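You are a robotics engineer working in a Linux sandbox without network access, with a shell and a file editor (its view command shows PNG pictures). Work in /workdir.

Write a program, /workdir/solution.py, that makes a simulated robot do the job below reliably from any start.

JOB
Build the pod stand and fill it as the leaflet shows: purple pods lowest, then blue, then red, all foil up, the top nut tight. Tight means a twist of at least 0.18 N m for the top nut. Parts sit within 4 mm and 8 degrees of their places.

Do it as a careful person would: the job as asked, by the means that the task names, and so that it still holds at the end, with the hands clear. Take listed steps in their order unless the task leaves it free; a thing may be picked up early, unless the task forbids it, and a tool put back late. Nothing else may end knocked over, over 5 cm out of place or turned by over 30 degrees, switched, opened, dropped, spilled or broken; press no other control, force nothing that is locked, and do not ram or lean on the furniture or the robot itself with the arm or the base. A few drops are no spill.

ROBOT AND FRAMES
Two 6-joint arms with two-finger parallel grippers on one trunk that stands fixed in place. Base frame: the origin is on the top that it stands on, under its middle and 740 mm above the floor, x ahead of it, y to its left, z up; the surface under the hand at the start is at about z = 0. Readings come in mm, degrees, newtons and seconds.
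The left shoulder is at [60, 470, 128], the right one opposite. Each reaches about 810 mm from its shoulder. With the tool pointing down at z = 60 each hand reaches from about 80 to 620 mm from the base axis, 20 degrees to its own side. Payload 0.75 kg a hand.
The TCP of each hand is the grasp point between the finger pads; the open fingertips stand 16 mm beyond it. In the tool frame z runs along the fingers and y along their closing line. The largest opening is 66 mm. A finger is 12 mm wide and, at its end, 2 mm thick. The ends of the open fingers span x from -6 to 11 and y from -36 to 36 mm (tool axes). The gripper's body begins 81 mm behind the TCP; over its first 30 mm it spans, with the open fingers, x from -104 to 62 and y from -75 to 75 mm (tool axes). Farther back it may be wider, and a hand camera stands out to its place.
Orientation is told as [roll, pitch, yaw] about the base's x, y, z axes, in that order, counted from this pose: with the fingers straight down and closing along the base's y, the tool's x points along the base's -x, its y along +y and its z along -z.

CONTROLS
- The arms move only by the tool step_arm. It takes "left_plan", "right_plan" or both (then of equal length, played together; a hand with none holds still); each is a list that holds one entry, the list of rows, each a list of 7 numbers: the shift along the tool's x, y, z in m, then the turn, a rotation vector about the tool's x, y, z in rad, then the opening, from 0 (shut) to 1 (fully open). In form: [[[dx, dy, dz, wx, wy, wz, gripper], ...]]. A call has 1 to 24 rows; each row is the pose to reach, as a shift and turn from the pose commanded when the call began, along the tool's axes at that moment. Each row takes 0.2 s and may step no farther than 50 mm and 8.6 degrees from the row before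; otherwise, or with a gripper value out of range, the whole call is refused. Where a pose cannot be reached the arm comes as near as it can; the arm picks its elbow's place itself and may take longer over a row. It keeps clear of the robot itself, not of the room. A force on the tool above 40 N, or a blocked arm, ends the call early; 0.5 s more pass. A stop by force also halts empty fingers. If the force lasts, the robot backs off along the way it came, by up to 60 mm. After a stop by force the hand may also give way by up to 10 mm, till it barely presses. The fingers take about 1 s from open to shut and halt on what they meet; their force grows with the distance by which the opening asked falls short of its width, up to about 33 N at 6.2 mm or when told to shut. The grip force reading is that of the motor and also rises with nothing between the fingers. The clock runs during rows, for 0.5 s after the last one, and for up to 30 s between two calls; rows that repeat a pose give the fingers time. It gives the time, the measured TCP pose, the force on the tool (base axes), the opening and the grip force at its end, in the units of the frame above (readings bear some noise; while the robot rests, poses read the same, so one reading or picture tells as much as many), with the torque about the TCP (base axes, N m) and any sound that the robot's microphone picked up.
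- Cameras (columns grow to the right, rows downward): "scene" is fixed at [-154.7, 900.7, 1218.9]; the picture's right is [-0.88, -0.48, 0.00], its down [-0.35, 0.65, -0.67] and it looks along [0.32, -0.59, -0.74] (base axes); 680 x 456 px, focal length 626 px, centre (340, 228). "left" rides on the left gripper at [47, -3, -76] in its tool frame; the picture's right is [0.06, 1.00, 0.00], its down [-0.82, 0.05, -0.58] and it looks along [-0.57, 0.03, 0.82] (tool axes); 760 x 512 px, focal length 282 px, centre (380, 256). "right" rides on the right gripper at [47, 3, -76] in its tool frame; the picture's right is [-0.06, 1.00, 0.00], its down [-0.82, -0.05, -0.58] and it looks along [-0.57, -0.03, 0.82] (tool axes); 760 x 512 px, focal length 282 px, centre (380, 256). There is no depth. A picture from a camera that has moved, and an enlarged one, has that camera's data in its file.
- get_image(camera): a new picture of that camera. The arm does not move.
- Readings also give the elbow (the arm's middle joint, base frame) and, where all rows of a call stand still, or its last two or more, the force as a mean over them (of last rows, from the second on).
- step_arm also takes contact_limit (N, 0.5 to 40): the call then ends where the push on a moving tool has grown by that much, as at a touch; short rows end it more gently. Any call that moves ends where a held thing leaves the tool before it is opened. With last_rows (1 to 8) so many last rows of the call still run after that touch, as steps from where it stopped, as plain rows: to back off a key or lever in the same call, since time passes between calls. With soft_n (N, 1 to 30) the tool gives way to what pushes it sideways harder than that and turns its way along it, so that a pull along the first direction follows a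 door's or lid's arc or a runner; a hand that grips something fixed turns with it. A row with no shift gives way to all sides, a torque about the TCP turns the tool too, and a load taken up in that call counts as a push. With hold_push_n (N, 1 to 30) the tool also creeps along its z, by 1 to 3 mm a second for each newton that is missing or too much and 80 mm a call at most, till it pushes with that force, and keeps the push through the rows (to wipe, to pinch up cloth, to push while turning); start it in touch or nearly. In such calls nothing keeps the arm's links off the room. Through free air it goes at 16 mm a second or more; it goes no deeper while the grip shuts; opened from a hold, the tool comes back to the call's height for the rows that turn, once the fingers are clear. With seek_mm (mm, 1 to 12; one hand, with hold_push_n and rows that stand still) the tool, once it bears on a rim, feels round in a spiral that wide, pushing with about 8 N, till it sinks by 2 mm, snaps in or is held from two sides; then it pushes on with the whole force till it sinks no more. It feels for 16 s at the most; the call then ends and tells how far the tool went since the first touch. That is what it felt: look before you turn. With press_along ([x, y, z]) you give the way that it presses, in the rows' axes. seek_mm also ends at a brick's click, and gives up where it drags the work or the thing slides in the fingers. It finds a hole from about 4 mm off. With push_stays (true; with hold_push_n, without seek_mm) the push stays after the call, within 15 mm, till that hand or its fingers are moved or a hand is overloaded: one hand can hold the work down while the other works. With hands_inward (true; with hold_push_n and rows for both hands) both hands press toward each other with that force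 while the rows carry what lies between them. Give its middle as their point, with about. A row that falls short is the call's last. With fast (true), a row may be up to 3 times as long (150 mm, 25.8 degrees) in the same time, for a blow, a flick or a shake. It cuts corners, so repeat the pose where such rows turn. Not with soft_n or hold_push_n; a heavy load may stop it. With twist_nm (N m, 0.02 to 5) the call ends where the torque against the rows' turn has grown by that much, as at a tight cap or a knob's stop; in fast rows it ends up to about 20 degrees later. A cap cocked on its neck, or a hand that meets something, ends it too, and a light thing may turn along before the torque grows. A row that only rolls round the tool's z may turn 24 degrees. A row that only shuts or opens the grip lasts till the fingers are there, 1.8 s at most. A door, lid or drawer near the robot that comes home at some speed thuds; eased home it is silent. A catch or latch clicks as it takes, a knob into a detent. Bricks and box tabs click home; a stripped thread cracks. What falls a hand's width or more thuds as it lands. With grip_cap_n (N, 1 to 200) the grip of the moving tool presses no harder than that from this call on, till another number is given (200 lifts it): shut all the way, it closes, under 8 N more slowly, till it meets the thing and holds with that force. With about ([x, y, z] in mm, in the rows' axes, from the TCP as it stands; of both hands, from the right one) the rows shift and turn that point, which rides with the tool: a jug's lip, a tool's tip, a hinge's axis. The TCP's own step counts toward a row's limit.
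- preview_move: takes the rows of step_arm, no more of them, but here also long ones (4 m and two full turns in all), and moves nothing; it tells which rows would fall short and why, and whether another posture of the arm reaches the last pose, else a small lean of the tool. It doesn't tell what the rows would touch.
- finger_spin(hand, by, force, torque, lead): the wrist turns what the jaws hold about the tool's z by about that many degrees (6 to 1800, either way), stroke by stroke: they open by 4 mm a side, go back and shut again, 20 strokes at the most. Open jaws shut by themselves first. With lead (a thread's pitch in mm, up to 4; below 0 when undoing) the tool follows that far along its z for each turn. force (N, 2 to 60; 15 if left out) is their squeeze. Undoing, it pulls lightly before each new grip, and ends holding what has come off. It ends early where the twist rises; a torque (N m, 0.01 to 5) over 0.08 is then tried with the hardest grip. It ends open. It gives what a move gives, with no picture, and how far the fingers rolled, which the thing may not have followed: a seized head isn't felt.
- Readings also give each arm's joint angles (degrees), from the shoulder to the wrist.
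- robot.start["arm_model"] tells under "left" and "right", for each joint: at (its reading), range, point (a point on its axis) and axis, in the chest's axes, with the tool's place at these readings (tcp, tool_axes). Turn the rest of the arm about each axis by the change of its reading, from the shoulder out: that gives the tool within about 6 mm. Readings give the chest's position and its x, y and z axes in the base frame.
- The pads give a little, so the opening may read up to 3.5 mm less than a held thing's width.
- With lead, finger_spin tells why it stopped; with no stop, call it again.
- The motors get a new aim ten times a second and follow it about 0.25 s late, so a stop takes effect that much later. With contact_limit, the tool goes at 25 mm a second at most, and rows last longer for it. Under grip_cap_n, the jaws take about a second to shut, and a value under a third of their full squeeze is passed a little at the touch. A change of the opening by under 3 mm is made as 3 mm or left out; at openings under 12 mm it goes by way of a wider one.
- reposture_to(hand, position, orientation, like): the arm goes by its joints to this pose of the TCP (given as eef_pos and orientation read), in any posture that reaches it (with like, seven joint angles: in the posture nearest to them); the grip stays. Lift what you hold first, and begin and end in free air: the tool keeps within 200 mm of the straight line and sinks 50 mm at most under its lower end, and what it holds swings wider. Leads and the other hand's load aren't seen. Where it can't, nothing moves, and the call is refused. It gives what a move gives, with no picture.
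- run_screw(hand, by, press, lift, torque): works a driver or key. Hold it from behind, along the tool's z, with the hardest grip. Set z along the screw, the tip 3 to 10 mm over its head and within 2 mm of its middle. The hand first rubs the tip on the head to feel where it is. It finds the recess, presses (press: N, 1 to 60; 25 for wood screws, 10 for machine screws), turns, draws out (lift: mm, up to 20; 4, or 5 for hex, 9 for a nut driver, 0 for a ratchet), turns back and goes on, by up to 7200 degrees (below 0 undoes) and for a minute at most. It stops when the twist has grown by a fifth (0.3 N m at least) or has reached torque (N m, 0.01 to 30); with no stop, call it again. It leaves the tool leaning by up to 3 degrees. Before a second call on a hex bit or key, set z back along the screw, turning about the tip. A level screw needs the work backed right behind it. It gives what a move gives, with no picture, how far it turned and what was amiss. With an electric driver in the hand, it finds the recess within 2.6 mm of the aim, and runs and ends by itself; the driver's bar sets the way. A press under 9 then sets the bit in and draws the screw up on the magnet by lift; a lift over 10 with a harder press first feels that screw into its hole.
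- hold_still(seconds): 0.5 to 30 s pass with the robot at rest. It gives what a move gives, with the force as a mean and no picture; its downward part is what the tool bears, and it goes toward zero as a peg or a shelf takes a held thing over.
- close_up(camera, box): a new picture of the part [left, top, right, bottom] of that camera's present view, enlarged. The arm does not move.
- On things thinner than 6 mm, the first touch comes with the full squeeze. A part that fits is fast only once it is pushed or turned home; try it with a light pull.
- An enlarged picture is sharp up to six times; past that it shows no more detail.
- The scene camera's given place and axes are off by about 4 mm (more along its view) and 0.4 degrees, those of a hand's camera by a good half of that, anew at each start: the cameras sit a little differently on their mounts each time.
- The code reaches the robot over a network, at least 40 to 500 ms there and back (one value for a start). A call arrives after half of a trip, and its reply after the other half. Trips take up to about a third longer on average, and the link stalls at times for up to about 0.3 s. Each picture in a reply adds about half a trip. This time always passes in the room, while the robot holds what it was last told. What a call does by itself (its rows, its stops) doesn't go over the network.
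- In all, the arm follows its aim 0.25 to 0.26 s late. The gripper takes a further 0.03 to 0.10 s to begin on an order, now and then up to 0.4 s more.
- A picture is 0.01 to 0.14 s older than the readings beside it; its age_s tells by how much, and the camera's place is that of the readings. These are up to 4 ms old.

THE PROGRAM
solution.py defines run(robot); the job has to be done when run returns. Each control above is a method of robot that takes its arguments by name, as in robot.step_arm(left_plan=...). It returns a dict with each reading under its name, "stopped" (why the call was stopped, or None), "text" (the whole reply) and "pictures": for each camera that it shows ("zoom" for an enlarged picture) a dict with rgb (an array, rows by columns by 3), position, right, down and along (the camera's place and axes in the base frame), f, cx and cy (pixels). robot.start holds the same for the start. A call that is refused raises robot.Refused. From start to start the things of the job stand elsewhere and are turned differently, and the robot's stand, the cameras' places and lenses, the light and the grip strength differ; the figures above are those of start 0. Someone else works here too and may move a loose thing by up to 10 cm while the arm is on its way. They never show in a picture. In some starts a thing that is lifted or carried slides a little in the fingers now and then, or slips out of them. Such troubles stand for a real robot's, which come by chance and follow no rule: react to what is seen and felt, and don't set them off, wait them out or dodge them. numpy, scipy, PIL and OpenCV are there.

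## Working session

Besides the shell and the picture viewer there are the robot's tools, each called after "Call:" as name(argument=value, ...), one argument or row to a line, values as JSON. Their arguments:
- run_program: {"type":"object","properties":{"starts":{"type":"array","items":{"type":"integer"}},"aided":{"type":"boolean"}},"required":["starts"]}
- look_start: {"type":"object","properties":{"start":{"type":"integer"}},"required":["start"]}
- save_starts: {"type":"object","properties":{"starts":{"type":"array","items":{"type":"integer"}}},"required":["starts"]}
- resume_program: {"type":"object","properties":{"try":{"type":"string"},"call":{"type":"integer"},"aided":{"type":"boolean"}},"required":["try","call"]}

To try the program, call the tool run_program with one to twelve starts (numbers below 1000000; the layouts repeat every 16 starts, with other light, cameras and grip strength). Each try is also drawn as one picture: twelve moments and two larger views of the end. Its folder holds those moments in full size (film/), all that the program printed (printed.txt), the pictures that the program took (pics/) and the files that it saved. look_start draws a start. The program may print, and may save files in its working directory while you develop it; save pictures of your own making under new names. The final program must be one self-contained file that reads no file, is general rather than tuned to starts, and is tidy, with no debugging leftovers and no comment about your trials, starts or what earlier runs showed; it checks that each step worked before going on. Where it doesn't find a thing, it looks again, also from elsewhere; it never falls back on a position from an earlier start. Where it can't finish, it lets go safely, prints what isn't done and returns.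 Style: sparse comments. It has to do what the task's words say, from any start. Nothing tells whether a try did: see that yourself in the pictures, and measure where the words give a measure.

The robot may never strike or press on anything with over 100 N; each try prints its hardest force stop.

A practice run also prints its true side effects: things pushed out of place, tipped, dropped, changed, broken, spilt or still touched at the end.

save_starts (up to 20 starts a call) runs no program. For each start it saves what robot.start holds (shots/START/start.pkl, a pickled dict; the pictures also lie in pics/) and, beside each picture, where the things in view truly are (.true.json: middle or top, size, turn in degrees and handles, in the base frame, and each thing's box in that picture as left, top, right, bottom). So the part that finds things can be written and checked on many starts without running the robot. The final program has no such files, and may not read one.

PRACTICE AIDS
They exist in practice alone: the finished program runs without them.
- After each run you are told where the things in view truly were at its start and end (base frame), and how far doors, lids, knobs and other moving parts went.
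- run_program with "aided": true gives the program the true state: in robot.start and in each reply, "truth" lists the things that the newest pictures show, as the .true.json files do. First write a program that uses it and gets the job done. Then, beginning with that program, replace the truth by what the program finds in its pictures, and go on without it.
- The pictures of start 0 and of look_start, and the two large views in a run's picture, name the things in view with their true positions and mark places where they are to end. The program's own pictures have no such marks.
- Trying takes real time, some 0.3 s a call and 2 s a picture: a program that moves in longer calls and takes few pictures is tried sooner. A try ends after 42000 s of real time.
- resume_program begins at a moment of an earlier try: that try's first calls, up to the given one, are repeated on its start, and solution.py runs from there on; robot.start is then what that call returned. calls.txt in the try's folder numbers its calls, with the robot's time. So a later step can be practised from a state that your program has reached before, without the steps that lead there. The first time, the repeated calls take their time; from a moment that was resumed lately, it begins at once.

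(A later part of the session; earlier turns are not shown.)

View /tmp/eall.png

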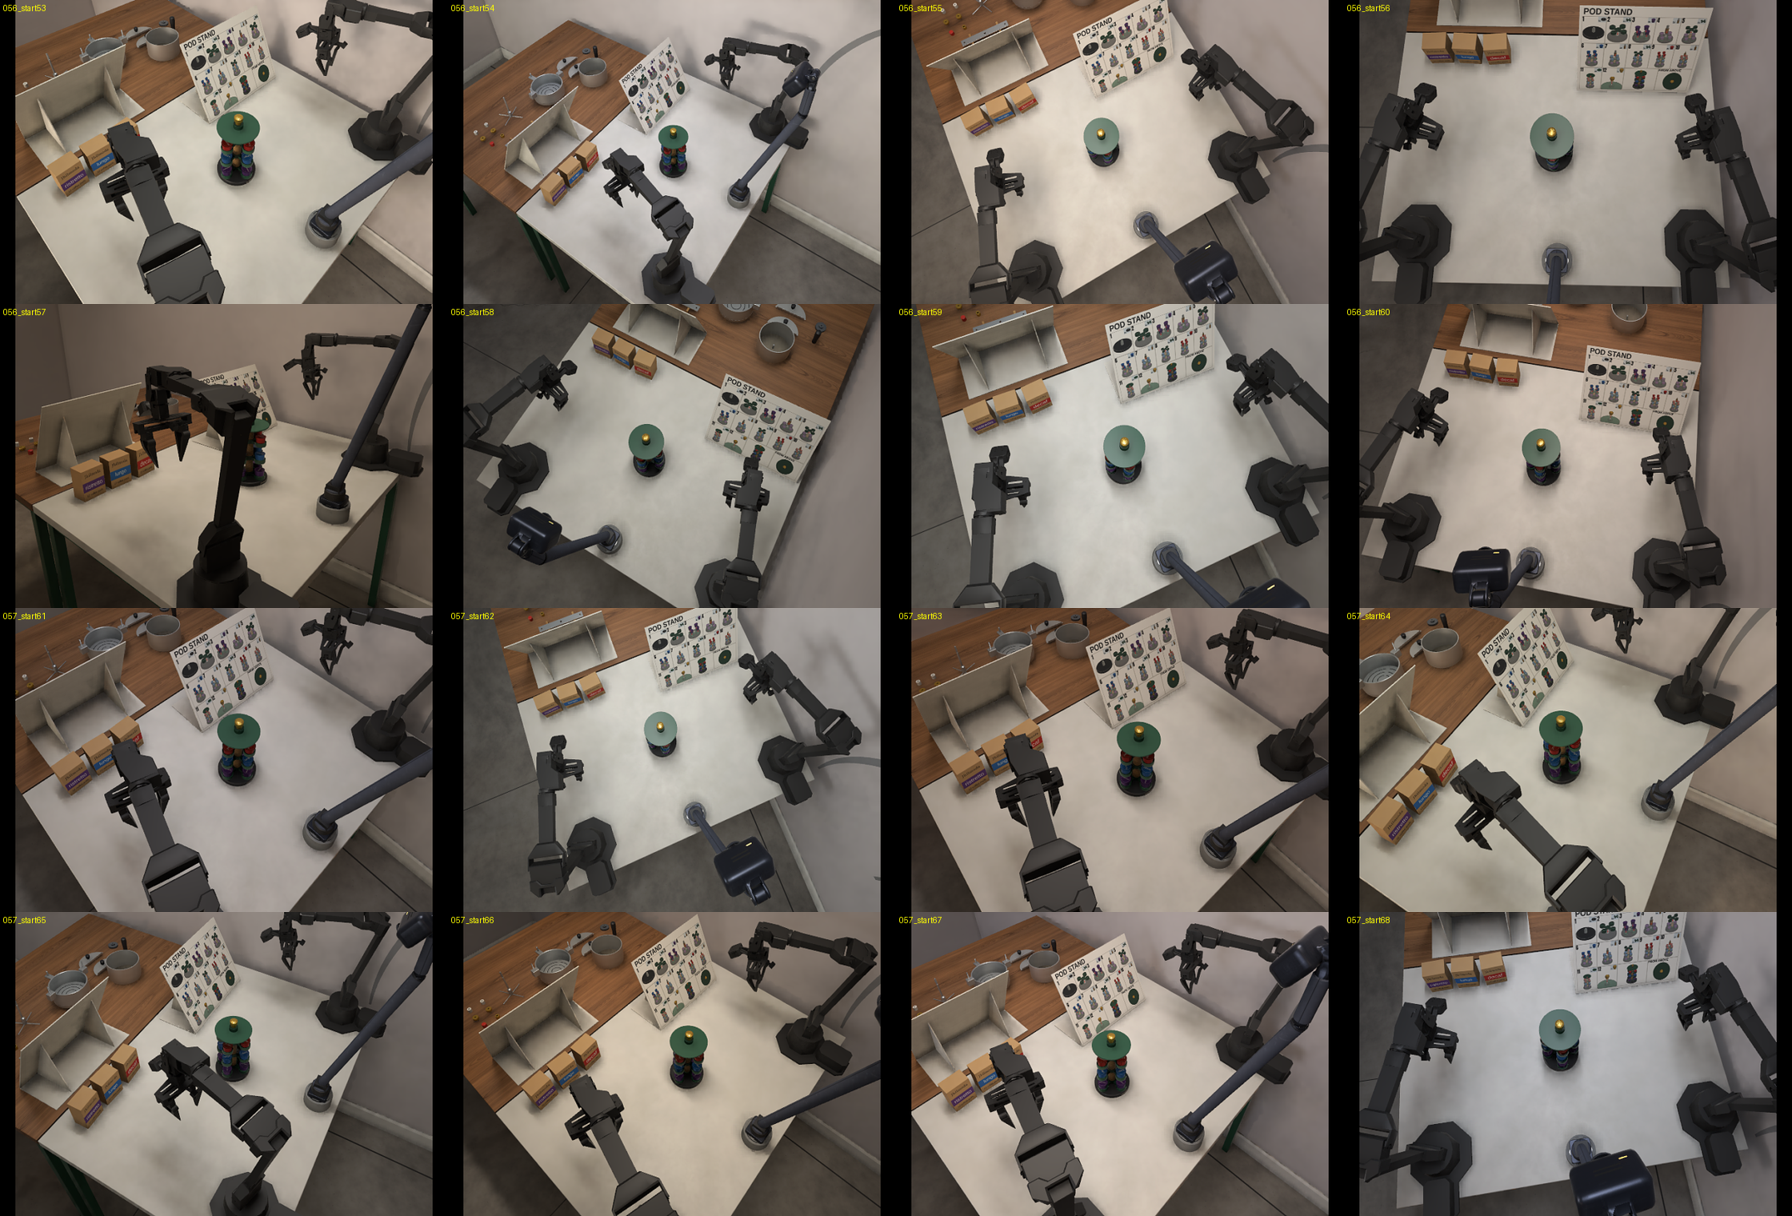

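View /tmp/s64.png

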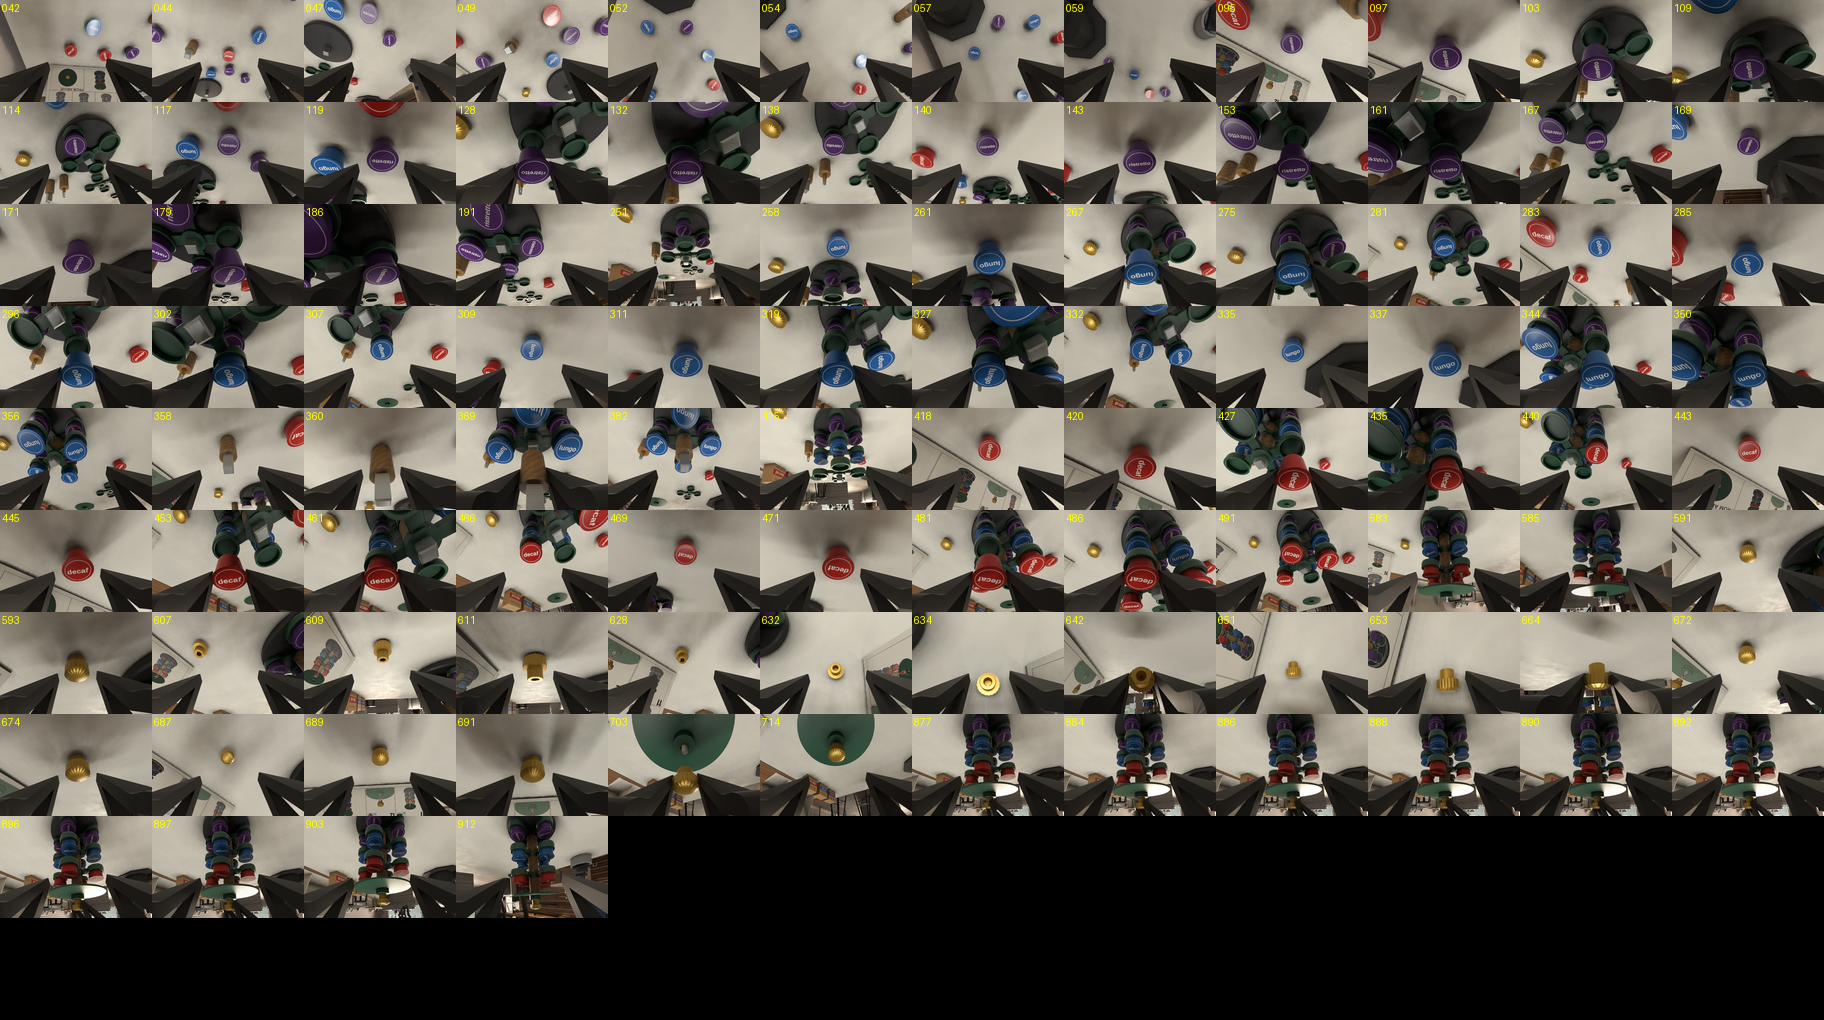

